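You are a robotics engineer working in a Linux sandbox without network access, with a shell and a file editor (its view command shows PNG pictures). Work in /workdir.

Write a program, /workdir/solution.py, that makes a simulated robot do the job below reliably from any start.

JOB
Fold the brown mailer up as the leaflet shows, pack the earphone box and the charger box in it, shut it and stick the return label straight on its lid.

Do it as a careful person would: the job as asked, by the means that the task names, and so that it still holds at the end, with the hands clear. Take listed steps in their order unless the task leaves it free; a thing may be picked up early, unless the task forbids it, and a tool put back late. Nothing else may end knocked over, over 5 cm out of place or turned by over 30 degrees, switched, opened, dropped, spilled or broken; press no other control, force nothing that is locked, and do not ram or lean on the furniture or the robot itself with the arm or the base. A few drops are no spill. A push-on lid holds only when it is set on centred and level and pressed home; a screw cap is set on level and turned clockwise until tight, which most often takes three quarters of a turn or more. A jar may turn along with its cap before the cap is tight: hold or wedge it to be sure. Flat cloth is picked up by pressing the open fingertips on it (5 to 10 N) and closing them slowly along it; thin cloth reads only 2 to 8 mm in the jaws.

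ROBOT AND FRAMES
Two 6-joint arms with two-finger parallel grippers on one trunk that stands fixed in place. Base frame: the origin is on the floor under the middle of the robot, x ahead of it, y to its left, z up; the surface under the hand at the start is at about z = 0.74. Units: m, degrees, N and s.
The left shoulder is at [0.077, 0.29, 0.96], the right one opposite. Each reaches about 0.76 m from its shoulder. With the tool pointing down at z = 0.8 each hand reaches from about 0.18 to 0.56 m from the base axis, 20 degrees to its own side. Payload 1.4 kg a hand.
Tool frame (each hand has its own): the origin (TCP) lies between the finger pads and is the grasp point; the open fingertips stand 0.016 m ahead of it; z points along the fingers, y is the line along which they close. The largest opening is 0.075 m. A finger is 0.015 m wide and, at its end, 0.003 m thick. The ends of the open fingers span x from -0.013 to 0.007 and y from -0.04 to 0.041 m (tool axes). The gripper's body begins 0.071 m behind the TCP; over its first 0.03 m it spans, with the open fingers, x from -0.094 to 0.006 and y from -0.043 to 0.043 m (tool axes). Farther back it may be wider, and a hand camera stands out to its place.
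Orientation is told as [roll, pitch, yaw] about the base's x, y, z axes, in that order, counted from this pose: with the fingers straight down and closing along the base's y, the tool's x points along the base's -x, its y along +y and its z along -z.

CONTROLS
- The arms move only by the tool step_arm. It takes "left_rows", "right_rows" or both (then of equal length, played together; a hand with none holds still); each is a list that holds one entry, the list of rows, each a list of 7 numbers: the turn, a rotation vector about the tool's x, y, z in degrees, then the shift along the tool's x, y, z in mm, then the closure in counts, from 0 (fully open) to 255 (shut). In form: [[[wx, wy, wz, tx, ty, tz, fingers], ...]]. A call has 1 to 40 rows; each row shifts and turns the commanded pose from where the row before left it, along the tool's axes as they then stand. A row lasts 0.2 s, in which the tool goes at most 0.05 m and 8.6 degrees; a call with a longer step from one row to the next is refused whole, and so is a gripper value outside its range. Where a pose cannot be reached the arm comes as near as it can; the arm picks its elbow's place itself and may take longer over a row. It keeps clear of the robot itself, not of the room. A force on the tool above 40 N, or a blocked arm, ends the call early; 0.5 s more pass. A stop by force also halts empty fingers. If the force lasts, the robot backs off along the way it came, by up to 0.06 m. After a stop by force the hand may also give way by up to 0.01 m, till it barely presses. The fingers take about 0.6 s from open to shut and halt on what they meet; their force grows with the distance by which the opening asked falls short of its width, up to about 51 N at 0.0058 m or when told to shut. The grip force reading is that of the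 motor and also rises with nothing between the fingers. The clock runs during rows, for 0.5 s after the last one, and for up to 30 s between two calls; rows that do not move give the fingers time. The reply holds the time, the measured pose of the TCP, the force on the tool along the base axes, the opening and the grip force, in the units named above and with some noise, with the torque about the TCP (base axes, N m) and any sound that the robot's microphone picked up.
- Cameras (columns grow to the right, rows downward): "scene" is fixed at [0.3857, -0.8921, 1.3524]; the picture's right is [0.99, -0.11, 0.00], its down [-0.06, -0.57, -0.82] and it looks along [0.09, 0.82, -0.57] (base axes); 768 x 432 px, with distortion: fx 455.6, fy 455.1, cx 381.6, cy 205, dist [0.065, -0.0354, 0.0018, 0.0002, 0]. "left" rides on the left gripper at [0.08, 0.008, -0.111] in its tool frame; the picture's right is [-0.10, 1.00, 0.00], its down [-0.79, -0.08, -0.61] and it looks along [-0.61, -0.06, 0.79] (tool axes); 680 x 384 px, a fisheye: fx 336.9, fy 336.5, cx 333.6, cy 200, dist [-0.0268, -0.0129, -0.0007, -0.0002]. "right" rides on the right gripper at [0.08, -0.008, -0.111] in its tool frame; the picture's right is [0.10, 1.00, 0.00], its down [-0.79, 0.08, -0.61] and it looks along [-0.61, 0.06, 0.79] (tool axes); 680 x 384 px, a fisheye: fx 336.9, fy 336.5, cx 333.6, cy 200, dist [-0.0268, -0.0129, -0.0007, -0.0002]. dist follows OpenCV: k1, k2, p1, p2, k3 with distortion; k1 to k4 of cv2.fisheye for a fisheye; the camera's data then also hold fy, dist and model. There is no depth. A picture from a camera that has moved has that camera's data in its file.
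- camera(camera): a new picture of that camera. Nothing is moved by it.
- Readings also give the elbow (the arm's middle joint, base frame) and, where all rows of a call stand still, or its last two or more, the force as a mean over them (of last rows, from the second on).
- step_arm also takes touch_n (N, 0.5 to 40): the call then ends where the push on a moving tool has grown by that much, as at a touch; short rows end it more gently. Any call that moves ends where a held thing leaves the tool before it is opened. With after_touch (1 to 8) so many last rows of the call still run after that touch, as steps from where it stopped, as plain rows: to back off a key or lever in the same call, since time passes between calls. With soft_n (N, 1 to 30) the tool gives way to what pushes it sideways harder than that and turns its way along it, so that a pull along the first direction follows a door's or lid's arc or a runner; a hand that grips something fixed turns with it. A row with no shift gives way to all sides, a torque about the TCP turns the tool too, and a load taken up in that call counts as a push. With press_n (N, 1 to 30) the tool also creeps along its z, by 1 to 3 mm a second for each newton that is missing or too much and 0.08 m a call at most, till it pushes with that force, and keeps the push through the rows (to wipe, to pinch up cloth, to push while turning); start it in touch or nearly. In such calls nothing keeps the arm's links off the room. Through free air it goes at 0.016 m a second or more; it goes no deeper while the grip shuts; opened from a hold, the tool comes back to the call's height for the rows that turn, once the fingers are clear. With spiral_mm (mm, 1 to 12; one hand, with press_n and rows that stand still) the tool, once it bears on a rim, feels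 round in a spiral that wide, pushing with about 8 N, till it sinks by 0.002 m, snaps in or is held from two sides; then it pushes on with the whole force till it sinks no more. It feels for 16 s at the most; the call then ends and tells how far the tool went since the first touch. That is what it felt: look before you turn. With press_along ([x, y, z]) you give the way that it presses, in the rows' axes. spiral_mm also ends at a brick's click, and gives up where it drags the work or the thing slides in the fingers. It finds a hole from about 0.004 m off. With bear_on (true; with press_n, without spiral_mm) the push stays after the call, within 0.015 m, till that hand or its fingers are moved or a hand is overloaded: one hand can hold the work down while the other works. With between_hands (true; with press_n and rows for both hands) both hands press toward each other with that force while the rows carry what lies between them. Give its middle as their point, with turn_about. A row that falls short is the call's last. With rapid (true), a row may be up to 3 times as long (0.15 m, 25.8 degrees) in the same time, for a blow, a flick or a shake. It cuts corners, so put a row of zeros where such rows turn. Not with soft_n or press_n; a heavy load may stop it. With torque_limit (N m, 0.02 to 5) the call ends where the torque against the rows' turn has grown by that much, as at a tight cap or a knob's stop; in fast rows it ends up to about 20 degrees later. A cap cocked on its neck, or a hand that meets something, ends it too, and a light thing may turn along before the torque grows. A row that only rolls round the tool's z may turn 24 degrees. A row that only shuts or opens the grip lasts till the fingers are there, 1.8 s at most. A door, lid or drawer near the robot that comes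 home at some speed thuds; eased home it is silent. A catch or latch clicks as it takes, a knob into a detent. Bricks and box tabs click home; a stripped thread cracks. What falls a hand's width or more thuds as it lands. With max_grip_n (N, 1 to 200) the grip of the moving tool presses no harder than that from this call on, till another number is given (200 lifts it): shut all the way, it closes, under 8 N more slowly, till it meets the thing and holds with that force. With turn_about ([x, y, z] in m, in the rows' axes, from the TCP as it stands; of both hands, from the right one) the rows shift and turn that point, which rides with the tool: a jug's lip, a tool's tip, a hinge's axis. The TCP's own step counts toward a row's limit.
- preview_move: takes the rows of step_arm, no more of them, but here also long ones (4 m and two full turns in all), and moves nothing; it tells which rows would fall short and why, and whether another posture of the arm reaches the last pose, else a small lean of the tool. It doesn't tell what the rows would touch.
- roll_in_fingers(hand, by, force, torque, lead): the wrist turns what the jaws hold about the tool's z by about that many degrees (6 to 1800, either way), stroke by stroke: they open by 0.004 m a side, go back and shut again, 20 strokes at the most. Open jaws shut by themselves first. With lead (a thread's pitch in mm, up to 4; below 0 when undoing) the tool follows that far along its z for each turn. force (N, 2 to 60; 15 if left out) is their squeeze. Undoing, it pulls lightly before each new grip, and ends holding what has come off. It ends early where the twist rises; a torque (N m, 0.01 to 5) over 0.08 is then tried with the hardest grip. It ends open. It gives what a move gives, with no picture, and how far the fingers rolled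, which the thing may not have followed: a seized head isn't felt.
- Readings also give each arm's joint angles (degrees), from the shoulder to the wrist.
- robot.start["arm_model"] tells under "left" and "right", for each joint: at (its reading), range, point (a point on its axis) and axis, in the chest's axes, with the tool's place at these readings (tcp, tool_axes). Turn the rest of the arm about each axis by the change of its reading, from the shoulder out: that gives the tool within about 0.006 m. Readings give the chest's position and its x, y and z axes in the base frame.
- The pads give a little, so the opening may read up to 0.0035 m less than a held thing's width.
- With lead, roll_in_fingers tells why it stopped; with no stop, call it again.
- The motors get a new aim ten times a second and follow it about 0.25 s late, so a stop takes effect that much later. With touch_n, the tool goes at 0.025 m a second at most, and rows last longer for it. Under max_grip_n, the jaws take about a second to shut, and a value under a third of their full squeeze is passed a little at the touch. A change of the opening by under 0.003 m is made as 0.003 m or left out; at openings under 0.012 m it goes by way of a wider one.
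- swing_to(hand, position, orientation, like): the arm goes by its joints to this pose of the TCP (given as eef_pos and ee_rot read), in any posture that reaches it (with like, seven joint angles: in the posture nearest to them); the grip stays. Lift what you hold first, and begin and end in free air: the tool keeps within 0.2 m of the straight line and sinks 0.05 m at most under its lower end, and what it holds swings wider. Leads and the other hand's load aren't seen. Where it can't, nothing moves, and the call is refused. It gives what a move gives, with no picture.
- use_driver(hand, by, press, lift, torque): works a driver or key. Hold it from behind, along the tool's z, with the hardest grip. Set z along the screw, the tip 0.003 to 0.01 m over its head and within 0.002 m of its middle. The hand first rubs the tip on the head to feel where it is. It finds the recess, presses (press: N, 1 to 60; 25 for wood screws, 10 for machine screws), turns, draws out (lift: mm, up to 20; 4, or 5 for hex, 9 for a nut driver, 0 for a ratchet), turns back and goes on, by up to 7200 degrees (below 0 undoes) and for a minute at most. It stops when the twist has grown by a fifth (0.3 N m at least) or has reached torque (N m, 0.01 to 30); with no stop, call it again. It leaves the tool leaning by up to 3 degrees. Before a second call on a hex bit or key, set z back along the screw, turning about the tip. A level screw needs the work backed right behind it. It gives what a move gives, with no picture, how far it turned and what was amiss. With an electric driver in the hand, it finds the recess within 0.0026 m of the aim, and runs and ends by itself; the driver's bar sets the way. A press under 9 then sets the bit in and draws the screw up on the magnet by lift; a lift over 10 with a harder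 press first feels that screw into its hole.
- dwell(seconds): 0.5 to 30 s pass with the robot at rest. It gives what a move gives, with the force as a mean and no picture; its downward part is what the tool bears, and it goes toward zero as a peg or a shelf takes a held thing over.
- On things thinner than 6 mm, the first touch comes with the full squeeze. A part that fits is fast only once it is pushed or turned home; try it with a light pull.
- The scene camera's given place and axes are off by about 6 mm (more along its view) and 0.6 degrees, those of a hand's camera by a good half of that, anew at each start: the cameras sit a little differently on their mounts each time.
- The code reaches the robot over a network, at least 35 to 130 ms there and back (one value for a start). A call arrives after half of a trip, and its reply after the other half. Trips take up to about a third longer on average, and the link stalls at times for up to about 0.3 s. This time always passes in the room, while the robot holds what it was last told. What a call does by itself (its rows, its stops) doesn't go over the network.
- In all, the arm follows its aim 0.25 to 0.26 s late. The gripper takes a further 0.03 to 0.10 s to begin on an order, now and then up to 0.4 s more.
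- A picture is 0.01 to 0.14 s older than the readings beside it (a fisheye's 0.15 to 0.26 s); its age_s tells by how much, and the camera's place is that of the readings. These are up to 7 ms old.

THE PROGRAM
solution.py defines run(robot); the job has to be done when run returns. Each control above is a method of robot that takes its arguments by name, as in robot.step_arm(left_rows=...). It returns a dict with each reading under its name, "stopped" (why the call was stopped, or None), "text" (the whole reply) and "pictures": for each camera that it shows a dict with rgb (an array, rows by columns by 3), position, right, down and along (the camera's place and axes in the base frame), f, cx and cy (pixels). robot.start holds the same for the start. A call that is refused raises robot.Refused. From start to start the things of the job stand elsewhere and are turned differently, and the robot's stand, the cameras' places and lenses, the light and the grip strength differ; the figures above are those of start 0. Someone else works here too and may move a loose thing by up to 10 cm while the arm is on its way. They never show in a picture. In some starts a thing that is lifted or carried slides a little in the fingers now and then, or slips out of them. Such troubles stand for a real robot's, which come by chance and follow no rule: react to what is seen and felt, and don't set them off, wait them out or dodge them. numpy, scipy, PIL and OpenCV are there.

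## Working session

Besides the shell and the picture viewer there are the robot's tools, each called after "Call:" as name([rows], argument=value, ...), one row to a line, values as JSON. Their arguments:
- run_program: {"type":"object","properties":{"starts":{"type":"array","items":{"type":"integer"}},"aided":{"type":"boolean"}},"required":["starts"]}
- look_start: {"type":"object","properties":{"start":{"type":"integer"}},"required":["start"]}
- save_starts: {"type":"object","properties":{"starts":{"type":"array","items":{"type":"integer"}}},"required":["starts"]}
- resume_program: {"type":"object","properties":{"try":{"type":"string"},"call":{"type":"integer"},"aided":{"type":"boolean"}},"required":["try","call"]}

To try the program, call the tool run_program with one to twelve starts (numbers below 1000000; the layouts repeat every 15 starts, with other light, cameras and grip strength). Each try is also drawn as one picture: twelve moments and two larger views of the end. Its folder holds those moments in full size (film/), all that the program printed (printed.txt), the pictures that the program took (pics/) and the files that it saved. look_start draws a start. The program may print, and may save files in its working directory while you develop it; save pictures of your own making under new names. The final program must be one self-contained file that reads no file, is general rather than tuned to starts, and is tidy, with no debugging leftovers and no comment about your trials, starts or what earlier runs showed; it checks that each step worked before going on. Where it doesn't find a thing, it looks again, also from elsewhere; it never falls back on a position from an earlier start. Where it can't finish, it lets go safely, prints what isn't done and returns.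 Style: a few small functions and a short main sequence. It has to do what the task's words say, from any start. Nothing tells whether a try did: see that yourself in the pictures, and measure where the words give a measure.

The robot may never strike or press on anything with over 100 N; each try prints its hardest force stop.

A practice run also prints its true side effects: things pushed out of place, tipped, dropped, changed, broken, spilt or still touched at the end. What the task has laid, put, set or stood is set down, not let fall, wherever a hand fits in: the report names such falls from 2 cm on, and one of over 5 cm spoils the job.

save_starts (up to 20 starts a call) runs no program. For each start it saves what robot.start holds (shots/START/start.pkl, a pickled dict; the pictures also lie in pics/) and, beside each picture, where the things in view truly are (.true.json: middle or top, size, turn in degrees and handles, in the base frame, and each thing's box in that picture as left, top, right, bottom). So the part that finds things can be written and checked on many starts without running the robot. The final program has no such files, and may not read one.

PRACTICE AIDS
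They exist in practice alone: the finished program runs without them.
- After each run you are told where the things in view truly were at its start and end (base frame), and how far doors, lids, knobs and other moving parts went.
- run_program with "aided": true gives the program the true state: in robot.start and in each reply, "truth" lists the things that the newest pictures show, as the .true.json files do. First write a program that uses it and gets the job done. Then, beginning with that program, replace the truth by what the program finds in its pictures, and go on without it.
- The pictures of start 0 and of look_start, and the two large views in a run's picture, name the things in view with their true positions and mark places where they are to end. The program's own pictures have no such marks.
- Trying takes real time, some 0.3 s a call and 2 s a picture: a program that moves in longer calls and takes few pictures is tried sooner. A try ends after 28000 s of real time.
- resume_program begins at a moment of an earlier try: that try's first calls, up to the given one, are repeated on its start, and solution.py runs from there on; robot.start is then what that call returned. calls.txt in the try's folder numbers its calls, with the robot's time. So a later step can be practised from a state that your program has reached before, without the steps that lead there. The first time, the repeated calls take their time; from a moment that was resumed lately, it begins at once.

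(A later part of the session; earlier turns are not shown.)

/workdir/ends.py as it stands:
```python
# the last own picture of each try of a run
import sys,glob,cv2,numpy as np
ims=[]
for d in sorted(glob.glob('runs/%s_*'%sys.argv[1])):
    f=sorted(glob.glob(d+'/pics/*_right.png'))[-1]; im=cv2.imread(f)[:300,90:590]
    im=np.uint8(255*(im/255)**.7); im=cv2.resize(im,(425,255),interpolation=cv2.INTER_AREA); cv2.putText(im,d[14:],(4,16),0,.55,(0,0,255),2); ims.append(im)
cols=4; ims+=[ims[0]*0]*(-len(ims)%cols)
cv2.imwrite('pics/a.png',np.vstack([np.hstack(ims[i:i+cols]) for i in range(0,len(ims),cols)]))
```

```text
truly, parts that move: brown mailer right front ear turns from 90 (shut) to 0 (open) degrees: -0 at the start, -71 to 172 on the way, 89.5 at the end; brown mailer front wall turns from 90 (shut) to 0 (open) degrees: 0 at the start, -0.3 to 162 on the way, 89.4 at the end; brown mailer right outer wall turns from 90 (shut) to 0 (open) degrees: -0 at the start, -0.1 to 90.4 on the way, 89.7 at the end; brown mailer right wall top turns from 90 (shut) to 0 (open) degrees: 0 at the start, -0.2 to 99.4 on the way, 80.8 at the end; brown mailer right inner wall turns from 90 (shut) to 0 (open) degrees: 0 at the start, 0 to 109.9 on the way, 98.5 at the end; brown mailer left front ear turns from 90 (shut) to 0 (open) degrees: -0 at the start, -71 to 166.1 on the way, 89.5 at the end; brown mailer right back ear turns from 90 (shut) to 0 (open) degrees: 0 at the start, -18.1 to 172 on the way, 89.5 at the end; brown mailer back wall turns from 90 (shut) to 0 (open) degrees: -0 at the start, -0 to 145.7 on the way, 90.9 at the end

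start 1063: the program ran to its end; ended at 881 s after 592 calls; force stops 1, the hardest at 40 N; side effects: none; picture: runs/096_start1063/film.png
truly, at the start (base frame, m): brown mailer middle [0.267, -0.1, 0.741], turned -60.0 degrees; earphone box middle [0.33, 0.166, 0.749], turned 152.0 degrees; brown mailer inside top [0.27, -0.098, 0.743], turned -60.0 degrees; charger box middle [0.275, 0.266, 0.75], turned 148.0 degrees; return label middle [0.49, 0.195, 0.815], turned -73.0 degrees; brown mailer back wall middle [0.345, -0.055, 0.741], turned to -0.0 degrees (shut 90.0, open 0.0); brown mailer right back ear middle [0.401, -0.156, 0.741], turned to 0.0 degrees (shut 90.0, open 0.0); brown mailer lid middle [0.422, -0.012, 0.741], turned to -0.0 degrees (shut 90.0, open 0.0); brown mailer right outer wall middle [0.329, -0.21, 0.741], turned to -0.0 degrees (shut 90.0, open 0.0); brown mailer left back ear middle [0.287, 0.044, 0.741], turned to 0.0 degrees (shut 90.0, open 0.0); brown mailer front wall middle [0.189, -0.144, 0.741], turned to 0.0 degrees (shut 90.0, open 0.0); brown mailer right lid wing middle [0.475, -0.105, 0.741], turned to 0.0 degrees (shut 90.0, open 0.0); brown mailer left outer wall middle [0.204, 0.011, 0.741], turned to -0.0 degrees (shut 90.0, open 0.0); brown mailer right wall top middle [0.348, -0.242, 0.741], turned to 0.0 degrees (shut 90.0, open 0.0); brown mailer left lid wing middle [0.369, 0.081, 0.741], turned to 0.0 degrees (shut 90.0, open 0.0); brown mailer right front ear middle [0.246, -0.244, 0.741], turned to -0.0 degrees (shut 90.0, open 0.0)
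truly, at the end (base frame, m): brown mailer middle [0.35, -0.121, 0.741], turned -114.0 degrees; return label middle [0.341, -0.143, 0.808], turned -112.0 degrees; brown mailer right wall top middle [0.313, -0.204, 0.809], turned to 81.1 degrees (shut 90.0, open 0.0); brown mailer right outer wall middle [0.312, -0.207, 0.775], turned to 89.7 degrees (shut 90.0, open 0.0); brown mailer right inner wall middle [0.315, -0.2, 0.777], turned to 98.2 degrees (shut 90.0, open 0.0); brown mailer right lid wing middle [0.32, -0.192, 0.782], turned to 103.1 degrees (shut 90.0, open 0.0); green day flag middle [0.532, 0.393, 0.77], turned -90.0 degrees; label feeder middle [0.529, 0.207, 0.777], turned -73.0 degrees; orange day flag middle [0.532, 0.455, 0.77], turned -90.0 degrees; brown mailer lid middle [0.35, -0.122, 0.806], turned to 91.5 degrees (shut 90.0, open 0.0); brown mailer back wall middle [0.401, -0.144, 0.775], turned to 90.9 degrees (shut 90.0, open 0.0); purple day flag middle [0.532, 0.517, 0.77], turned -90.0 degrees; brown mailer tuck flap middle [0.301, -0.099, 0.774], turned to 88.1 degrees (shut 90.0, open 0.0); brown mailer front wall middle [0.298, -0.098, 0.775], turned to 89.4 degrees (shut 90.0, open 0.0); flag stand middle [0.572, 0.455, 0.751], turned -90.0 degrees; yellow day flag middle [0.612, 0.424, 0.77], turned -90.0 degrees
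truly, parts that move: brown mailer back wall turns from 90 (shut) to 0 (open) degrees: -0 at the start, -0 to 146.1 on the way, 90.9 at the end; brown mailer right back ear turns from 90 (shut) to 0 (open) degrees: 0 at the start, -19.2 to 159.6 on the way, 89.5 at the end; brown mailer lid turns from 90 (shut) to 0 (open) degrees: -0 at the start, -4.4 to 91.5 on the way, 91.5 at the end; brown mailer right outer wall turns from 90 (shut) to 0 (open) degrees: -0 at the start, -0.3 to 90.4 on the way, 89.7 at the end; brown mailer left back ear turns from 90 (shut) to 0 (open) degrees: 0 at the start, -19.2 to 172 on the way, 89.5 at the end; brown mailer front wall turns from 90 (shut) to 0 (open) degrees: 0 at the start, 0 to 160.8 on the way, 89.4 at the end; brown mailer right lid wing turns from 90 (shut) to 0 (open) degrees: 0 at the start, 0 to 172 on the way, 103.1 at the end; brown mailer left outer wall turns from 90 (shut) to 0 (open) degrees: -0 at the start, -0.7 to 90.4 on the way, 89.7 at the end
Could not fold the left side, as the left tabs have not clicked home.

start 1065: the program ran to its end; ended at 833 s after 550 calls; force stops 0; side effects: none; picture: runs/096_start1065/film.png
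truly, at the start (base frame, m): brown mailer middle [0.408, -0.189, 0.741], turned -163.0 degrees; earphone box middle [0.379, 0.149, 0.749], turned -128.0 degrees; brown mailer inside top [0.41, -0.192, 0.743], turned -163.0 degrees; charger box middle [0.389, 0.008, 0.75], turned 146.0 degrees; return label middle [0.587, 0.131, 0.815], turned -89.0 degrees; brown mailer right front ear middle [0.273, -0.137, 0.741], turned to -0.0 degrees (shut 90.0, open 0.0); brown mailer right outer wall middle [0.287, -0.226, 0.741], turned to -0.0 degrees (shut 90.0, open 0.0); brown mailer right wall top middle [0.252, -0.236, 0.741], turned to -0.0 degrees (shut 90.0, open 0.0); brown mailer right inner wall middle [0.217, -0.247, 0.741], turned to -0.0 degrees (shut 90.0, open 0.0); brown mailer front wall middle [0.382, -0.103, 0.741], turned to 0.0 degrees (shut 90.0, open 0.0); brown mailer right back ear middle [0.324, -0.307, 0.741], turned to 0.0 degrees (shut 90.0, open 0.0); brown mailer left front ear middle [0.493, -0.07, 0.741], turned to -0.0 degrees (shut 90.0, open 0.0); brown mailer back wall middle [0.435, -0.275, 0.741], turned to -0.0 degrees (shut 90.0, open 0.0); brown mailer right lid wing middle [0.358, -0.39, 0.741], turned to 0.0 degrees (shut 90.0, open 0.0); label feeder middle [0.627, 0.132, 0.777], turned -89.0 degrees; brown mailer left outer wall middle [0.53, -0.152, 0.741], turned to -0.0 degrees (shut 90.0, open 0.0)
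truly, at the end (base frame, m): brown mailer middle [0.392, -0.069, 0.741], turned -103.0 degrees; earphone box middle [0.389, -0.097, 0.752], turned 168.0 degrees; return label middle [0.387, -0.09, 0.808], turned -102.0 degrees; brown mailer right wall top middle [0.372, -0.157, 0.809], turned to 81.5 degrees (shut 90.0, open 0.0); brown mailer right outer wall middle [0.371, -0.161, 0.775], turned to 89.6 degrees (shut 90.0, open 0.0); brown mailer right inner wall middle [0.373, -0.154, 0.777], turned to 97.9 degrees (shut 90.0, open 0.0); brown mailer right lid wing middle [0.377, -0.144, 0.782], turned to 103.1 degrees (shut 90.0, open 0.0); brown mailer lid middle [0.392, -0.069, 0.806], turned to 91.4 degrees (shut 90.0, open 0.0); brown mailer front wall middle [0.336, -0.057, 0.775], turned to 89.4 degrees (shut 90.0, open 0.0); brown mailer tuck flap middle [0.339, -0.058, 0.774], turned to 88.2 degrees (shut 90.0, open 0.0); brown mailer back wall middle [0.446, -0.082, 0.775], turned to 91.0 degrees (shut 90.0, open 0.0); brown mailer left wall top middle [0.412, 0.019, 0.809], turned to 81.2 degrees (shut 90.0, open 0.0); orange day flag middle [0.632, 0.355, 0.77], turned -90.0 degrees; brown mailer left outer wall middle [0.412, 0.022, 0.775], turned to 89.7 degrees (shut 90.0, open 0.0); green day flag middle [0.632, 0.293, 0.77], turned -90.0 degrees; brown mailer left inner wall middle [0.411, 0.015, 0.777], turned to 98.1 degrees (shut 90.0, open 0.0)
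truly, parts that move: brown mailer right front ear turns from 90 (shut) to 0 (open) degrees: -0 at the start, -64 to 172 on the way, 89.5 at the end; brown mailer right outer wall turns from 90 (shut) to 0 (open) degrees: -0 at the start, -0.1 to 90.4 on the way, 89.6 at the end; brown mailer right wall top turns from 90 (shut) to 0 (open) degrees: -0 at the start, -0.1 to 98.4 on the way, 81.5 at the end; brown mailer right inner wall turns from 90 (shut) to 0 (open) degrees: -0 at the start, -0 to 99.6 on the way, 97.9 at the end; brown mailer front wall turns from 90 (shut) to 0 (open) degrees: 0 at the start, 0 to 160.1 on the way, 89.4 at the end; brown mailer right back ear turns from 90 (shut) to 0 (open) degrees: 0 at the start, -18 to 171.9 on the way, 89.5 at the end; brown mailer left front ear turns from 90 (shut) to 0 (open) degrees: -0 at the start, -64 to 163.9 on the way, 89.5 at the end; brown mailer back wall turns from 90 (shut) to 0 (open) degrees: -0 at the start, -0.1 to 145.5 on the way, 91 at the end

start 1066: the program ran to its end; ended at 769 s after 501 calls; force stops 0; side effects: none; picture: runs/096_start1066/film.png
truly, at the start (base frame, m): brown mailer middle [0.421, -0.155, 0.741], turned -119.0 degrees; earphone box middle [0.441, 0.124, 0.749], turned 139.0 degrees; brown mailer inside top [0.424, -0.157, 0.743], turned -119.0 degrees; charger box middle [0.536, 0.212, 0.75], turned 85.0 degrees; return label middle [0.625, 0.112, 0.815], turned -64.0 degrees; brown mailer left front ear middle [0.399, -0.012, 0.741], turned to -0.0 degrees (shut 90.0, open 0.0); brown mailer front wall middle [0.343, -0.112, 0.741], turned to 0.0 degrees (shut 90.0, open 0.0); brown mailer right front ear middle [0.288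, -0.213, 0.741], turned to -0.0 degrees (shut 90.0, open 0.0); brown mailer right outer wall middle [0.359, -0.266, 0.741], turned to -0.0 degrees (shut 90.0, open 0.0); brown mailer right wall top middle [0.341, -0.298, 0.741], turned to 0.0 degrees (shut 90.0, open 0.0); brown mailer left inner wall middle [0.518, 0.02, 0.741], turned to 0.0 degrees (shut 90.0, open 0.0); brown mailer left wall top middle [0.501, -0.012, 0.741], turned to 0.0 degrees (shut 90.0, open 0.0); brown mailer left outer wall middle [0.483, -0.044, 0.741], turned to -0.0 degrees (shut 90.0, open 0.0); brown mailer right inner wall middle [0.324, -0.33, 0.741], turned to 0.0 degrees (shut 90.0, open 0.0); brown mailer back wall middle [0.5, -0.199, 0.741], turned to -0.0 degrees (shut 90.0, open 0.0); brown mailer right back ear middle [0.443, -0.299, 0.741], turned to 0.0 degrees (shut 90.0, open 0.0)
truly, at the end (base frame, m): brown mailer middle [0.403, -0.082, 0.741], turned -107.0 degrees; earphone box middle [0.401, -0.11, 0.752], turned 163.0 degrees; return label middle [0.397, -0.103, 0.808], turned -105.0 degrees; brown mailer right wall top middle [0.378, -0.168, 0.809], turned to 80.8 degrees (shut 90.0, open 0.0); brown mailer right outer wall middle [0.377, -0.171, 0.775], turned to 89.7 degrees (shut 90.0, open 0.0); brown mailer right inner wall middle [0.379, -0.165, 0.777], turned to 98.5 degrees (shut 90.0, open 0.0); brown mailer right lid wing middle [0.383, -0.155, 0.782], turned to 103.1 degrees (shut 90.0, open 0.0); brown mailer lid middle [0.404, -0.082, 0.806], turned to 91.4 degrees (shut 90.0, open 0.0); brown mailer front wall middle [0.349, -0.066, 0.775], turned to 89.4 degrees (shut 90.0, open 0.0); brown mailer tuck flap middle [0.352, -0.066, 0.774],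 turned to 88.2 degrees (shut 90.0, open 0.0); brown mailer back wall middle [0.457, -0.098, 0.775], turned to 91.0 degrees (shut 90.0, open 0.0); brown mailer left wall top middle [0.429, 0.005, 0.809], turned to 81.3 degrees (shut 90.0, open 0.0); brown mailer left outer wall middle [0.43, 0.008, 0.775], turned to 89.6 degrees (shut 90.0, open 0.0); brown mailer left inner wall middle [0.428, 0.001, 0.777], turned to 98.0 degrees (shut 90.0, open 0.0); brown mailer left lid wing middle [0.427, -0.008, 0.782], turned to 99.5 degrees (shut 90.0, open 0.0); green day flag middle [0.682, 0.393, 0.77], turned -90.0 degrees
truly, parts that move: brown mailer left front ear turns from 90 (shut) to 0 (open) degrees: -0 at the start, -70.6 to 164.6 on the way, 89.5 at the end; brown mailer front wall turns from 90 (shut) to 0 (open) degrees: 0 at the start, -0.1 to 161.8 on the way, 89.4 at the end; brown mailer right front ear turns from 90 (shut) to 0 (open) degrees: -0 at the start, -70.6 to 171.9 on the way, 89.5 at the end; brown mailer right outer wall turns from 90 (shut) to 0 (open) degrees: -0 at the start, -0.1 to 90.4 on the way, 89.7 at the end; brown mailer right wall top turns from 90 (shut) to 0 (open) degrees: 0 at the start, 0 to 99.4 on the way, 80.8 at the end; brown mailer left inner wall turns from 90 (shut) to 0 (open) degrees: 0 at the start, 0 to 110.7 on the way, 98 at the end; brown mailer left wall top turns from 90 (shut) to 0 (open) degrees: 0 at the start, -0.5 to 99.2 on the way, 81.3 at the end; brown mailer left outer wall turns from 90 (shut) to 0 (open) degrees: -0 at the start, -0.8 to 90.4 on the way, 89.6 at the end

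start 1068: the program ran to its end; ended at 835 s after 540 calls; force stops 0; side effects: none; picture: runs/096_start1068/film.png
truly, at the start (base frame, m): brown mailer middle [0.429, -0.144, 0.741], turned -165.0 degrees; earphone box middle [0.317, 0.134, 0.749], turned 61.0 degrees; brown mailer inside top [0.43, -0.148, 0.743], turned -165.0 degrees; charger box middle [0.433, 0.066, 0.75], turned 119.0 degrees; return label middle [0.537, 0.072, 0.815], turned -86.0 degrees; brown mailer right outer wall middle [0.306, -0.177, 0.741], turned to -0.0 degrees (shut 90.0, open 0.0); brown mailer right back ear middle [0.341, -0.259, 0.741], turned to 0.0 degrees (shut 90.0, open 0.0); brown mailer right wall top middle [0.271, -0.186, 0.741], turned to -0.0 degrees (shut 90.0, open 0.0); brown mailer right front ear middle [0.295, -0.088, 0.741], turned to -0.0 degrees (shut 90.0, open 0.0); brown mailer right inner wall middle [0.236, -0.195, 0.741], turned to -0.0 degrees (shut 90.0, open 0.0); brown mailer back wall middle [0.452, -0.231, 0.741], turned to -0.0 degrees (shut 90.0, open 0.0); brown mailer front wall middle [0.406, -0.058, 0.741], turned to 0.0 degrees (shut 90.0, open 0.0); brown mailer right lid wing middle [0.372, -0.344, 0.741], turned to 0.0 degrees (shut 90.0, open 0.0); brown mailer lid middle [0.475, -0.317, 0.741], turned to -0.0 degrees (shut 90.0, open 0.0); brown mailer left back ear middle [0.563, -0.2, 0.741], turned to 0.0 degrees (shut 90.0, open 0.0); brown mailer left outer wall middle [0.552, -0.112, 0.741], turned to -0.0 degrees (shut 90.0, open 0.0)
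truly, at the end (base frame, m): brown mailer middle [0.387, -0.054, 0.741], turned -103.0 degrees; return label middle [0.381, -0.077, 0.808], turned -103.0 degrees; brown mailer right wall top middle [0.367, -0.142, 0.809], turned to 80.7 degrees (shut 90.0, open 0.0); brown mailer right outer wall middle [0.366, -0.145, 0.775], turned to 89.7 degrees (shut 90.0, open 0.0); brown mailer right lid wing middle [0.371, -0.129, 0.782], turned to 103.1 degrees (shut 90.0, open 0.0); brown mailer lid middle [0.387, -0.054, 0.806], turned to 91.5 degrees (shut 90.0, open 0.0); brown mailer front wall middle [0.331, -0.041, 0.775], turned to 89.4 degrees (shut 90.0, open 0.0); brown mailer tuck flap middle [0.334, -0.042, 0.774], turned to 88.1 degrees (shut 90.0, open 0.0); brown mailer left wall top middle [0.407, 0.034, 0.809], turned to 82.4 degrees (shut 90.0, open 0.0); brown mailer back wall middle [0.441, -0.066, 0.775], turned to 91.0 degrees (shut 90.0, open 0.0); brown mailer left outer wall middle [0.408, 0.037, 0.775], turned to 89.6 degrees (shut 90.0, open 0.0); brown mailer left inner wall middle [0.406, 0.03, 0.776], turned to 96.9 degrees (shut 90.0, open 0.0); brown mailer left lid wing middle [0.406, 0.022, 0.782], turned to 99.4 degrees (shut 90.0, open 0.0); green day flag middle [0.632, 0.343, 0.77], turned -90.0 degrees; orange day flag middle [0.632, 0.405, 0.77], turned -90.0 degrees; purple day flag middle [0.632, 0.467, 0.77], turned -90.0 degrees
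truly, parts that move: brown mailer right outer wall turns from 90 (shut) to 0 (open) degrees: -0 at the start, -0.1 to 90.4 on the way, 89.7 at the end; brown mailer right back ear turns from 90 (shut) to 0 (open) degrees: 0 at the start, -18.4 to 170.6 on the way, 89.5 at the end; brown mailer right wall top turns from 90 (shut) to 0 (open) degrees: -0 at the start, -0 to 99.2 on the way, 80.7 at the end; brown mailer right front ear turns from 90 (shut) to 0 (open) degrees: -0 at the start, -67.1 to 172 on the way, 89.5 at the end; brown mailer right inner wall turns from 90 (shut) to 0 (open) degrees: -0 at the start, -0.1 to 109.6 on the way, 98.6 at the end; brown mailer back wall turns from 90 (shut) to 0 (open) degrees: -0 at the start, -0 to 145.7 on the way, 91 at the end; brown mailer front wall turns from 90 (shut) to 0 (open) degrees: 0 at the start, 0 to 161.2 on the way, 89.4 at the end; brown mailer right lid wing turns from 90 (shut) to 0 (open) degrees: 0 at the start, 0 to 172 on the way, 103.1 at the end
Could not crease the back wall, as a move was stopped.

start 1069: the program ran to its end; ended at 738 s after 504 calls; force stops 0; side effects: none; picture: runs/096_start1069/film.png
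truly, at the start (base frame, m): brown mailer middle [0.382, -0.039, 0.741], turned -83.0 degrees; earphone box middle [0.483, 0.298, 0.749], turned 139.0 degrees; brown mailer inside top [0.386, -0.039, 0.743], turned -83.0 degrees; charger box middle [0.584, 0.175, 0.75], turned -110.0 degrees; return label middle [0.659, 0.264, 0.815], turned -93.0 degrees; brown mailer front wall middle [0.293, -0.05, 0.741], turned to -0.0 degrees (shut 90.0, open 0.0); brown mailer left inner wall middle [0.359, 0.16, 0.741], turned to 0.0 degrees (shut 90.0, open 0.0); brown mailer left wall top middle [0.363, 0.124, 0.741], turned to 0.0 degrees (shut 90.0, open 0.0); brown mailer right front ear middle [0.307, -0.164, 0.741], turned to -0.0 degrees (shut 90.0, open 0.0); brown mailer left front ear middle [0.28, 0.065, 0.741], turned to -0.0 degrees (shut 90.0, open 0.0); brown mailer left outer wall middle [0.367, 0.087, 0.741], turned to -0.0 degrees (shut 90.0, open 0.0); brown mailer right outer wall middle [0.396, -0.165, 0.741], turned to -0.0 degrees (shut 90.0, open 0.0); brown mailer left back ear middle [0.457, 0.085, 0.741], turned to 0.0 degrees (shut 90.0, open 0.0); brown mailer right wall top middle [0.4, -0.202, 0.741], turned to 0.0 degrees (shut 90.0, open 0.0); brown mailer back wall middle [0.471, -0.029, 0.741], turned to -0.0 degrees (shut 90.0, open 0.0); brown mailer right inner wall middle [0.405, -0.238, 0.741], turned to 0.0 degrees (shut 90.0, open 0.0)
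truly, at the end (base frame, m): brown mailer middle [0.393, -0.087, 0.741], turned -102.0 degrees; return label middle [0.39, -0.113, 0.808], turned -101.0 degrees; brown mailer right wall top middle [0.375, -0.175, 0.809], turned to 81.0 degrees (shut 90.0, open 0.0); brown mailer right outer wall middle [0.374, -0.178, 0.775], turned to 89.7 degrees (shut 90.0, open 0.0); brown mailer right inner wall middle [0.376, -0.171, 0.777], turned to 98.3 degrees (shut 90.0, open 0.0); brown mailer lid middle [0.394, -0.087, 0.806], turned to 91.5 degrees (shut 90.0, open 0.0); brown mailer front wall middle [0.338, -0.075, 0.775], turned to 89.4 degrees (shut 90.0, open 0.0); brown mailer tuck flap middle [0.341, -0.076, 0.774], turned to 88.1 degrees (shut 90.0, open 0.0); brown mailer back wall middle [0.448, -0.098, 0.775], turned to 90.9 degrees (shut 90.0, open 0.0); brown mailer left wall top middle [0.412, 0.001, 0.809], turned to 81.5 degrees (shut 90.0, open 0.0); brown mailer left front ear middle [0.381, 0.008, 0.774], turned to 89.5 degrees (shut 90.0, open 0.0); brown mailer left outer wall middle [0.413, 0.005, 0.775], turned to 89.6 degrees (shut 90.0, open 0.0); brown mailer left inner wall middle [0.411, -0.002, 0.777], turned to 97.8 degrees (shut 90.0, open 0.0); brown mailer left lid wing middle [0.411, -0.011, 0.782], turned to 99.1 degrees (shut 90.0, open 0.0); green day flag middle [0.682, 0.443, 0.77], turned -90.0 degrees; label feeder middle [0.7, 0.262, 0.777], turned -93.0 degrees
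truly, parts that move: brown mailer front wall turns from 90 (shut) to 0 (open) degrees: -0 at the start, -0.1 to 159.1 on the way, 89.4 at the end; brown mailer left inner wall turns from 90 (shut) to 0 (open) degrees: 0 at the start, 0 to 110.2 on the way, 97.8 at the end; brown mailer left wall top turns from 90 (shut) to 0 (open) degrees: 0 at the start, -0.6 to 99.4 on the way, 81.5 at the end; brown mailer right front ear turns from 90 (shut) to 0 (open) degrees: -0 at the start, -60.5 to 172 on the way, 89.5 at the end; brown mailer left front ear turns from 90 (shut) to 0 (open) degrees: -0 at the start, -60.5 to 168.8 on the way, 89.5 at the end; brown mailer left outer wall turns from 90 (shut) to 0 (open) degrees: -0 at the start, -0.6 to 90.4 on the way, 89.6 at the end; brown mailer right outer wall turns from 90 (shut) to 0 (open) degrees: -0 at the start, -0.1 to 90.4 on the way, 89.7 at the end; brown mailer left back ear turns from 90 (shut) to 0 (open) degrees: 0 at the start, -18.6 to 172 on the way, 89.5 at the end

start 1070: the program ran to its end; ended at 825 s after 573 calls; force stops 0; side effects: none; picture: runs/096_start1070/film.png
truly, at the start (base frame, m): brown mailer middle [0.533, -0.334, 0.741], turned 27.0 degrees; earphone box middle [0.476, 0.034, 0.749], turned 94.0 degrees; brown mailer inside top [0.532, -0.33, 0.743], turned 27.0 degrees; charger box middle [0.56, 0.105, 0.75], turned -70.0 degrees; return label middle [0.658, 0.105, 0.815], turned -112.0 degrees; brown mailer left lid wing middle [0.357, -0.224, 0.741], turned to 0.0 degrees (shut 90.0, open 0.0); brown mailer left back ear middle [0.391, -0.307, 0.741], turned to 0.0 degrees (shut 90.0, open 0.0); brown mailer lid middle [0.452, -0.175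, 0.741], turned to -0.0 degrees (shut 90.0, open 0.0); brown mailer back wall middle [0.492, -0.253, 0.741], turned to -0.0 degrees (shut 90.0, open 0.0); brown mailer left outer wall middle [0.42, -0.392, 0.741], turned to -0.0 degrees (shut 90.0, open 0.0); brown mailer left wall top middle [0.388, -0.408, 0.741], turned to -0.0 degrees (shut 90.0, open 0.0); brown mailer tuck flap middle [0.413, -0.099, 0.741], turned to -0.0 degrees (shut 90.0, open 0.0); brown mailer left inner wall middle [0.355, -0.425, 0.741], turned to -0.0 degrees (shut 90.0, open 0.0); brown mailer right lid wing middle [0.547, -0.126, 0.741], turned to 0.0 degrees (shut 90.0, open 0.0); brown mailer right back ear middle [0.595, -0.202, 0.741], turned to 0.0 degrees (shut 90.0, open 0.0); brown mailer left front ear middle [0.471, -0.465, 0.741], turned to -0.0 degrees (shut 90.0, open 0.0)
truly, at the end (base frame, m): return label middle [0.431, -0.145, 0.808], turned -104.0 degrees; brown mailer right wall top middle [0.412, -0.212, 0.809], turned to 80.5 degrees (shut 90.0, open 0.0); brown mailer right outer wall middle [0.412, -0.215, 0.775], turned to 89.7 degrees (shut 90.0, open 0.0); brown mailer right inner wall middle [0.413, -0.209, 0.777], turned to 98.8 degrees (shut 90.0, open 0.0); brown mailer right lid wing middle [0.417, -0.199, 0.782], turned to 103.1 degrees (shut 90.0, open 0.0); brown mailer lid middle [0.435, -0.125, 0.806], turned to 91.5 degrees (shut 90.0, open 0.0); brown mailer front wall middle [0.38, -0.111, 0.775], turned to 89.4 degrees (shut 90.0, open 0.0); brown mailer tuck flap middle [0.383, -0.111, 0.774], turned to 88.1 degrees (shut 90.0, open 0.0); brown mailer back wall middle [0.489, -0.139, 0.775], turned to 90.9 degrees (shut 90.0, open 0.0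); brown mailer left wall top middle [0.458, -0.038, 0.809], turned to 81.3 degrees (shut 90.0, open 0.0); brown mailer left lid wing middle [0.456, -0.05, 0.782], turned to 99.7 degrees (shut 90.0, open 0.0); brown mailer left inner wall middle [0.457, -0.041, 0.777], turned to 98.0 degrees (shut 90.0, open 0.0); brown mailer left outer wall middle [0.458, -0.034, 0.775], turned to 89.6 degrees (shut 90.0, open 0.0)
truly, parts that move: brown mailer left lid wing turns from 90 (shut) to 0 (open) degrees: 0 at the start, -1.5 to 172 on the way, 99.7 at the end; brown mailer left back ear turns from 90 (shut) to 0 (open) degrees: 0 at the start, -18.1 to 171.3 on the way, 89.5 at the end; brown mailer lid turns from 90 (shut) to 0 (open) degrees: -0 at the start, -4.1 to 91.5 on the way, 91.5 at the end; brown mailer back wall turns from 90 (shut) to 0 (open) degrees: -0 at the start, -0 to 145.7 on the way, 90.9 at the end; brown mailer left outer wall turns from 90 (shut) to 0 (open) degrees: -0 at the start, -1.5 to 90.4 on the way, 89.6 at the end; brown mailer left wall top turns from 90 (shut) to 0 (open) degrees: -0 at the start, -0.6 to 99 on the way, 81.3 at the end; brown mailer tuck flap turns from 90 (shut) to 0 (open) degrees: -0 at the start, -0 to 128.5 on the way, 88.1 at the end; brown mailer left inner wall turns from 90 (shut) to 0 (open) degrees: -0 at the start, -0 to 109.9 on the way, 98 at the end
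Could not pack the charger box, as the charger box has slipped in the fingers.

start 1071: the program ran to its end; ended at 879 s after 570 calls; force stops 0; side effects: none; picture: runs/096_start1071/film.png
truly, at the start (base frame, m): brown mailer middle [0.508, -0.089, 0.741], turned 97.0 degrees; earphone box middle [0.27, 0.118, 0.749], turned -70.0 degrees; brown mailer inside top [0.504, -0.089, 0.743], turned 97.0 degrees; charger box middle [0.336, 0.248, 0.75], turned 39.0 degrees; return label middle [0.543, 0.187, 0.815], turned -68.0 degrees; brown mailer lid middle [0.331, -0.11, 0.741], turned to -0.0 degrees (shut 90.0, open 0.0); brown mailer tuck flap middle [0.247, -0.119, 0.741], turned to -0.0 degrees (shut 90.0, open 0.0); brown mailer left lid wing middle [0.343, -0.216, 0.741], turned to 0.0 degrees (shut 90.0, open 0.0); brown mailer back wall middle [0.418, -0.099, 0.741], turned to -0.0 degrees (shut 90.0, open 0.0); brown mailer right lid wing middle [0.318, -0.003, 0.741], turned to 0.0 degrees (shut 90.0, open 0.0); brown mailer left back ear middle [0.433, -0.213, 0.741], turned to 0.0 degrees (shut 90.0, open 0.0); brown mailer right inner wall middle [0.485, 0.11, 0.741], turned to 0.0 degrees (shut 90.0, open 0.0); brown mailer right back ear middle [0.407, 0.015, 0.741], turned to 0.0 degrees (shut 90.0, open 0.0); brown mailer right wall top middle [0.489, 0.074, 0.741], turned to 0.0 degrees (shut 90.0, open 0.0); label feeder middle [0.581, 0.202, 0.777], turned -68.0 degrees; brown mailer right outer wall middle [0.493, 0.037, 0.741], turned to -0.0 degrees (shut 90.0, open 0.0)
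truly, at the end (base frame, m): brown mailer middle [0.372, -0.05, 0.741], turned -97.0 degrees; return label middle [0.364, -0.073, 0.808], turned -96.0 degrees; brown mailer right wall top middle [0.361, -0.14, 0.809], turned to 80.7 degrees (shut 90.0, open 0.0); brown mailer right outer wall middle [0.361, -0.143, 0.775], turned to 89.7 degrees (shut 90.0, open 0.0); brown mailer right lid wing middle [0.364, -0.126, 0.782], turned to 103.1 degrees (shut 90.0, open 0.0); brown mailer lid middle [0.372, -0.05, 0.806], turned to 91.5 degrees (shut 90.0, open 0.0); brown mailer left wall top middle [0.382, 0.039, 0.809], turned to 81.2 degrees (shut 90.0, open 0.0); green day flag middle [0.582, 0.393, 0.77], turned -90.0 degrees; brown mailer front wall middle [0.315, -0.044, 0.775], turned to 89.4 degrees (shut 90.0, open 0.0); brown mailer tuck flap middle [0.318, -0.044, 0.774], turned to 88.1 degrees (shut 90.0, open 0.0); brown mailer back wall middle [0.427, -0.057, 0.775], turned to 90.9 degrees (shut 90.0, open 0.0); brown mailer left outer wall middle [0.382, 0.043, 0.775], turned to 89.6 degrees (shut 90.0, open 0.0); orange day flag middle [0.582, 0.455, 0.77], turned -90.0 degrees; brown mailer left inner wall middle [0.382, 0.036, 0.777], turned to 98.1 degrees (shut 90.0, open 0.0); label feeder middle [0.581, 0.202, 0.777], turned -68.0 degrees; brown mailer left lid wing middle [0.382, 0.027, 0.782], turned to 99.6 degrees (shut 90.0, open 0.0)
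truly, parts that move: brown mailer lid turns from 90 (shut) to 0 (open) degrees: -0 at the start, -4.4 to 91.5 on the way, 91.5 at the end; brown mailer tuck flap turns from 90 (shut) to 0 (open) degrees: -0 at the start, -0 to 133.6 on the way, 88.1 at the end; brown mailer left lid wing turns from 90 (shut) to 0 (open) degrees: 0 at the start, -1.2 to 172 on the way, 99.6 at the end; brown mailer back wall turns from 90 (shut) to 0 (open) degrees: -0 at the start, -0.1 to 145.7 on the way, 90.9 at the end; brown mailer right lid wing turns from 90 (shut) to 0 (open) degrees: 0 at the start, -0.7 to 172 on the way, 103.1 at the end; brown mailer left back ear turns from 90 (shut) to 0 (open) degrees: 0 at the start, -17.8 to 172 on the way, 89.5 at the end; brown mailer right inner wall turns from 90 (shut) to 0 (open) degrees: 0 at the start, 0 to 112.3 on the way, 98.6 at the end; brown mailer right back ear turns from 90 (shut) to 0 (open) degrees: 0 at the start, -17.8 to 172 on the way, 89.5 at the end

start 1073: the program ran to its end; ended at 765 s after 527 calls; force stops 0; side effects: none; picture: runs/096_start1073/film.png
truly, at the start (base frame, m): brown mailer middle [0.346, -0.119, 0.741], turned -91.0 degrees; earphone box middle [0.285, 0.273, 0.749], turned 2.0 degrees; brown mailer inside top [0.35, -0.119, 0.743], turned -91.0 degrees; charger box middle [0.406, 0.283, 0.75], turned -30.0 degrees; return label middle [0.547, 0.166, 0.815], turned -59.0 degrees; brown mailer front wall middle [0.256, -0.118, 0.741], turned to 0.0 degrees (shut 90.0, open 0.0); brown mailer left inner wall middle [0.348, 0.081, 0.741], turned to 0.0 degrees (shut 90.0, open 0.0); brown mailer left outer wall middle [0.347, 0.008, 0.741], turned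 to -0.0 degrees (shut 90.0, open 0.0); brown mailer left front ear middle [0.259, -0.003, 0.741], turned to -0.0 degrees (shut 90.0, open 0.0); brown mailer back wall middle [0.436, -0.12, 0.741], turned to -0.0 degrees (shut 90.0, open 0.0); brown mailer left wall top middle [0.348, 0.045, 0.741], turned to 0.0 degrees (shut 90.0, open 0.0); brown mailer left back ear middle [0.436, -0.005, 0.741], turned to 0.0 degrees (shut 90.0, open 0.0); brown mailer right front ear middle [0.256, -0.233, 0.741], turned to -0.0 degrees (shut 90.0, open 0.0); brown mailer right outer wall middle [0.345, -0.246, 0.741], turned to -0.0 degrees (shut 90.0, open 0.0); brown mailer right back ear middle [0.434, -0.235, 0.741], turned to 0.0 degrees (shut 90.0, open 0.0); brown mailer right wall top middle [0.345, -0.283, 0.741], turned to 0.0 degrees (shut 90.0, open 0.0)
truly, at the end (base frame, m): brown mailer middle [0.357, -0.062, 0.741], turned -99.0 degrees; earphone box middle [0.359, -0.088, 0.752], turned -8.0 degrees; return label middle [0.347, -0.081, 0.808], turned -98.0 degrees; brown mailer right wall top middle [0.342, -0.15, 0.809], turned to 81.0 degrees (shut 90.0, open 0.0); brown mailer right outer wall middle [0.342, -0.154, 0.775], turned to 89.7 degrees (shut 90.0, open 0.0); brown mailer right lid wing middle [0.346, -0.137, 0.782], turned to 103.1 degrees (shut 90.0, open 0.0); brown mailer lid middle [0.358, -0.062, 0.806], turned to 91.5 degrees (shut 90.0, open 0.0); brown mailer left wall top middle [0.372, 0.027, 0.809], turned to 81.0 degrees (shut 90.0, open 0.0); brown mailer front wall middle [0.301, -0.052, 0.775], turned to 89.4 degrees (shut 90.0, open 0.0); brown mailer tuck flap middle [0.304, -0.053, 0.774], turned to 88.1 degrees (shut 90.0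, open 0.0); brown mailer back wall middle [0.412, -0.071, 0.775], turned to 90.9 degrees (shut 90.0, open 0.0); brown mailer left outer wall middle [0.372, 0.031, 0.775], turned to 89.7 degrees (shut 90.0, open 0.0); green day flag middle [0.582, 0.443, 0.77], turned -90.0 degrees; brown mailer left inner wall middle [0.371, 0.024, 0.777], turned to 98.3 degrees (shut 90.0, open 0.0); label feeder middle [0.582, 0.186, 0.777], turned -59.0 degrees; brown mailer left lid wing middle [0.371, 0.015, 0.782], turned to 99.2 degrees (shut 90.0, open 0.0)
truly, parts that move: brown mailer front wall turns from 90 (shut) to 0 (open) degrees: 0 at the start, 0 to 162.7 on the way, 89.4 at the end; brown mailer left inner wall turns from 90 (shut) to 0 (open) degrees: 0 at the start, 0 to 109.7 on the way, 98.3 at the end; brown mailer left outer wall turns from 90 (shut) to 0 (open) degrees: -0 at the start, -0.5 to 90.4 on the way, 89.7 at the end; brown mailer left front ear turns from 90 (shut) to 0 (open) degrees: -0 at the start, -74.5 to 163.8 on the way, 89.5 at the end; brown mailer back wall turns from 90 (shut) to 0 (open) degrees: -0 at the start, -0 to 146.4 on the way, 90.9 at the end; brown mailer left wall top turns from 90 (shut) to 0 (open) degrees: 0 at the start, -0.5 to 99.4 on the way, 81 at the end; brown mailer left back ear turns from 90 (shut) to 0 (open) degrees: 0 at the start, -19.8 to 171.9 on the way, 89.5 at the end; brown mailer right front ear turns from 90 (shut) to 0 (open) degrees: -0 at the start, -74.5 to 171.9 on the way, 89.5 at the end

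start 1079: the program ran to its end; ended at 749 s after 517 calls; force stops 0; side effects: none; picture: runs/096_start1079/film.png
truly, at the start (base frame, m): brown mailer middle [0.425, -0.273, 0.741], turned -68.0 degrees; earphone box middle [0.393, 0.068, 0.749], turned 163.0 degrees; brown mailer inside top [0.429, -0.272, 0.743], turned -68.0 degrees; charger box middle [0.495, 0.078, 0.75], turned 115.0 degrees; return label middle [0.678, 0.036, 0.815], turned -88.0 degrees; brown mailer left front ear middle [0.299, -0.201, 0.741], turned to -0.0 degrees (shut 90.0, open 0.0); brown mailer front wall middle [0.342, -0.307, 0.741], turned to 0.0 degrees (shut 90.0, open 0.0); brown mailer left outer wall middle [0.377, -0.156, 0.741], turned to -0.0 degrees (shut 90.0, open 0.0); brown mailer left wall top middle [0.363, -0.122, 0.741], turned to 0.0 degrees (shut 90.0, open 0.0); brown mailer left inner wall middle [0.349, -0.088, 0.741], turned to 0.0 degrees (shut 90.0, open 0.0); brown mailer right front ear middle [0.387, -0.413, 0.741], turned to -0.0 degrees (shut 90.0, open 0.0); brown mailer left back ear middle [0.463, -0.133, 0.741], turned to 0.0 degrees (shut 90.0, open 0.0); brown mailer back wall middle [0.508, -0.239, 0.741], turned to -0.0 degrees (shut 90.0, open 0.0); brown mailer right outer wall middle [0.474, -0.39, 0.741], turned to -0.0 degrees (shut 90.0, open 0.0); brown mailer right wall top middle [0.488, -0.425, 0.741], turned to 0.0 degrees (shut 90.0, open 0.0); brown mailer right back ear middle [0.551, -0.346, 0.741], turned to 0.0 degrees (shut 90.0, open 0.0)
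truly, at the end (base frame, m): brown mailer middle [0.4, -0.07, 0.741], turned -105.0 degrees; earphone box middle [0.397, -0.097, 0.752], turned 166.0 degrees; return label middle [0.399, -0.089, 0.808], turned -103.0 degrees; brown mailer right wall top middle [0.378, -0.157, 0.809], turned to 80.5 degrees (shut 90.0, open 0.0); brown mailer right outer wall middle [0.377, -0.16, 0.775], turned to 89.7 degrees (shut 90.0, open 0.0); brown mailer right inner wall middle [0.379, -0.153, 0.777], turned to 98.8 degrees (shut 90.0, open 0.0); brown mailer right lid wing middle [0.383, -0.144, 0.782], turned to 103.1 degrees (shut 90.0, open 0.0); brown mailer lid middle [0.401, -0.07, 0.806], turned to 91.4 degrees (shut 90.0, open 0.0); brown mailer back wall middle [0.455, -0.084, 0.775], turned to 91.0 degrees (shut 90.0, open 0.0); brown mailer front wall middle [0.345, -0.055, 0.775], turned to 89.4 degrees (shut 90.0, open 0.0); brown mailer tuck flap middle [0.348, -0.056, 0.774], turned to 88.2 degrees (shut 90.0, open 0.0); brown mailer left wall top middle [0.423, 0.017, 0.809], turned to 81.3 degrees (shut 90.0, open 0.0); brown mailer left outer wall middle [0.424, 0.021, 0.775], turned to 89.6 degrees (shut 90.0, open 0.0); brown mailer left inner wall middle [0.422, 0.014, 0.777], turned to 98.0 degrees (shut 90.0, open 0.0); brown mailer left lid wing middle [0.422, 0.005, 0.782], turned to 99.3 degrees (shut 90.0, open 0.0); orange day flag middle [0.682, 0.355, 0.77], turned -90.0 degrees
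truly, parts that move: brown mailer left front ear turns from 90 (shut) to 0 (open) degrees: -0 at the start, -52.9 to 162.9 on the way, 89.5 at the end; brown mailer front wall turns from 90 (shut) to 0 (open) degrees: 0 at the start, 0 to 156.6 on the way, 89.4 at the end; brown mailer left outer wall turns from 90 (shut) to 0 (open) degrees: -0 at the start, -0.6 to 90.4 on the way, 89.6 at the end; brown mailer left wall top turns from 90 (shut) to 0 (open) degrees: 0 at the start, -0.6 to 99.2 on the way, 81.3 at the end; brown mailer left inner wall turns from 90 (shut) to 0 (open) degrees: 0 at the start, 0 to 108.5 on the way, 98 at the end; brown mailer right front ear turns from 90 (shut) to 0 (open) degrees: -0 at the start, -52.9 to 171.2 on the way, 89.5 at the end; brown mailer left back ear turns from 90 (shut) to 0 (open) degrees: 0 at the start, -17.7 to 171.1 on the way, 89.5 at the end; brown mailer back wall turns from 90 (shut) to 0 (open) degrees: -0 at the start, -0 to 145.4 on the way, 91 at the end
```

```bash
cd /workdir && python3 ends.py 096 && cp pics/a.png pics/b.png && cat > /tmp/inside.py <<'E'
import glob,cv2,numpy as np,sys
ims=[]
for d in sorted(glob.glob('runs/%s_*'%sys.argv[1])):
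    fs=sorted(glob.glob(d+'/pics/*_left.png'))
    # the last left picture before the first right picture of the flap's folding that shows the open mailer
    print(d,[f.split('/')[-1][:-9] for f in fs[-14:]])
E
python3 /tmp/inside.py 096
```

```text
runs/096_start1059 ['423', '428', '433', '436', '441', '444', '447', '452', '456', '459', '509', '512', '534', '549']
runs/096_start1060 ['384', '389', '394', '397', '403', '406', '409', '414', '418', '421', '471', '474', '496', '513']
runs/096_start1061 ['390', '402', '405', '408', '413', '416', '419', '425', '429', '432', '481', '484', '506', '522']
runs/096_start1063 ['451', '455', '465', '468', '473', '476', '479', '485', '489', '492', '541', '544', '566', '581']
runs/096_start1065 ['412', '418', '422', '425', '430', '433', '436', '442', '446', '449', '498', '501', '523', '538']
runs/096_start1066 ['361', '365', '368', '373', '378', '381', '386', '390', '393', '443', '446', '449', '471', '486']
runs/096_start1068 ['399', '405', '409', '412', '417', '421', '424', '430', '434', '437', '487', '490', '512', '528']
runs/096_start1069 ['370', '375', '380', '383', '388', '392', '395', '445', '448', '470', '485', '503', '513', '517']
runs/096_start1070 ['445', '451', '454', '457', '462', '466', '469', '520', '523', '544', '560', '574', '585', '589']
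runs/096_start1071 ['431', '436', '440', '443', '448', '451', '454', '460', '464', '467', '516', '519', '541', '559']
runs/096_start1073 ['381', '386', '391', '395', '400', '403', '406', '411', '415', '418', '468', '471', '493', '510']
runs/096_start1079 ['374', '378', '381', '386', '391', '394', '399', '403', '406', '456', '459', '462', '484', '502']
```

View /workdir/pics/b.png

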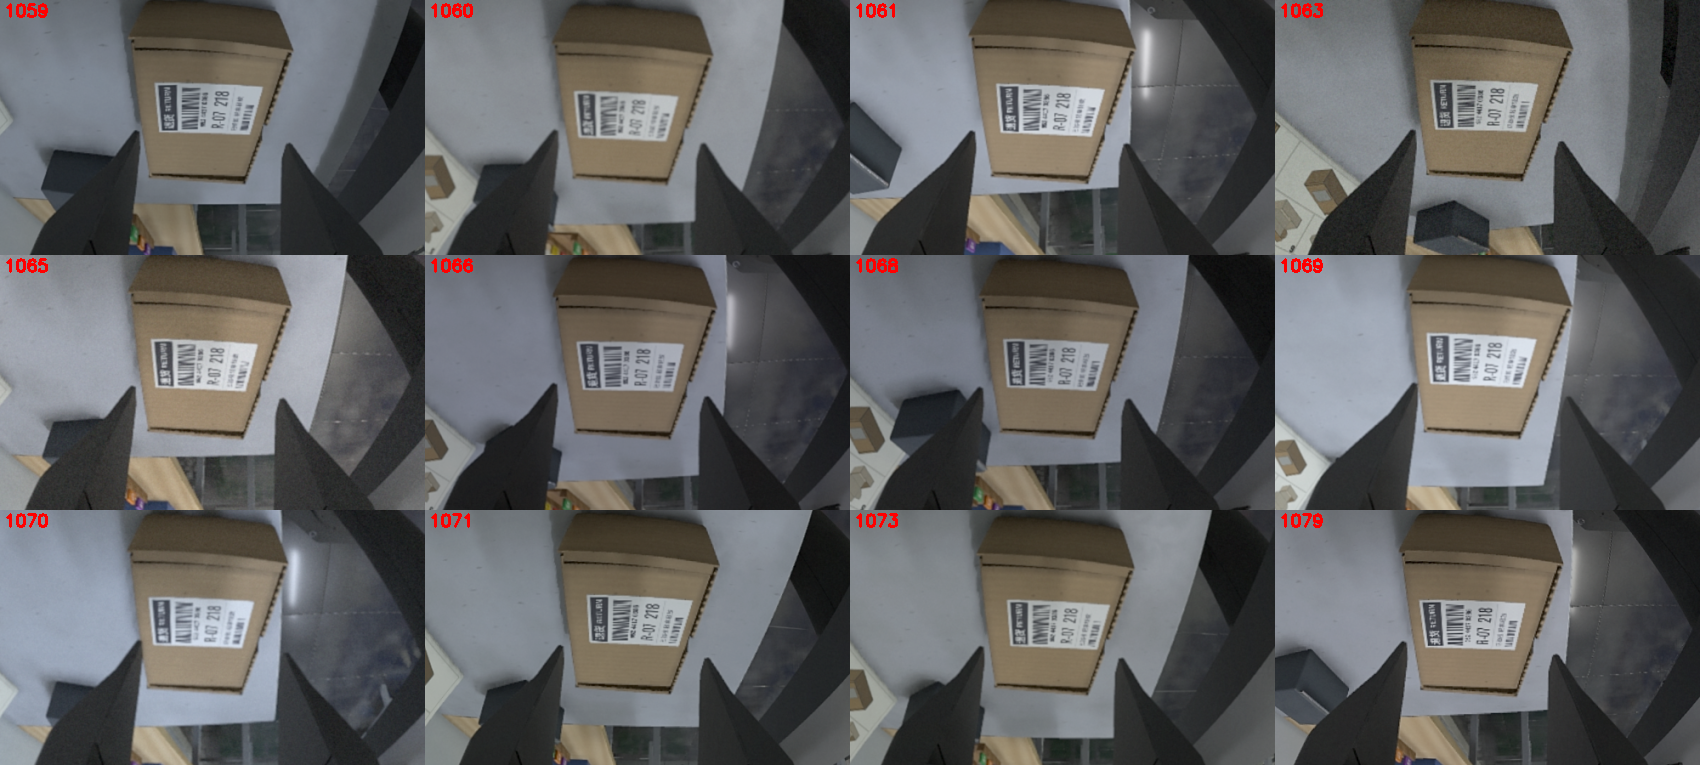

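```bash
cd /workdir && cat > /tmp/inside.py <<'E'
import glob,cv2,numpy as np,sys
ims=[]
for d in sorted(glob.glob('runs/%s_*'%sys.argv[1])):
    fs=sorted(glob.glob(d+'/pics/*_left.png')); n=np.array([int(f.split('/')[-1][:-9]) for f in fs])
    gaps=np.nonzero(np.diff(n)>44)[0]; i=gaps[-1]-2
    im=cv2.imread(fs[i])[:300,130:550]; im=(255*(im/255.)**.7).astype(np.uint8)
    cv2.putText(im,d[-4:]+' '+str(n[i]),(3,16),0,.6,(0,0,255),2); ims.append(im)
while len(ims)%4: ims.append(ims[0]*0)
cv2.imwrite('pics/a.png',np.vstack([np.hstack(ims[i:i+4]) for i in range(0,len(ims),4)]))
E
python3 /tmp/inside.py 096; for s in 1060 1068 1063 1070; do echo $s; cat runs/096_start$s/printed.txt; done
```

```text
1060
Could not crease the back wall, as a move was stopped.
1068
Could not crease the back wall, as a move was stopped.
1063
Could not fold the left side, as the left tabs have not clicked home.
1070
Could not pack the charger box, as the charger box has slipped in the fingers.
```

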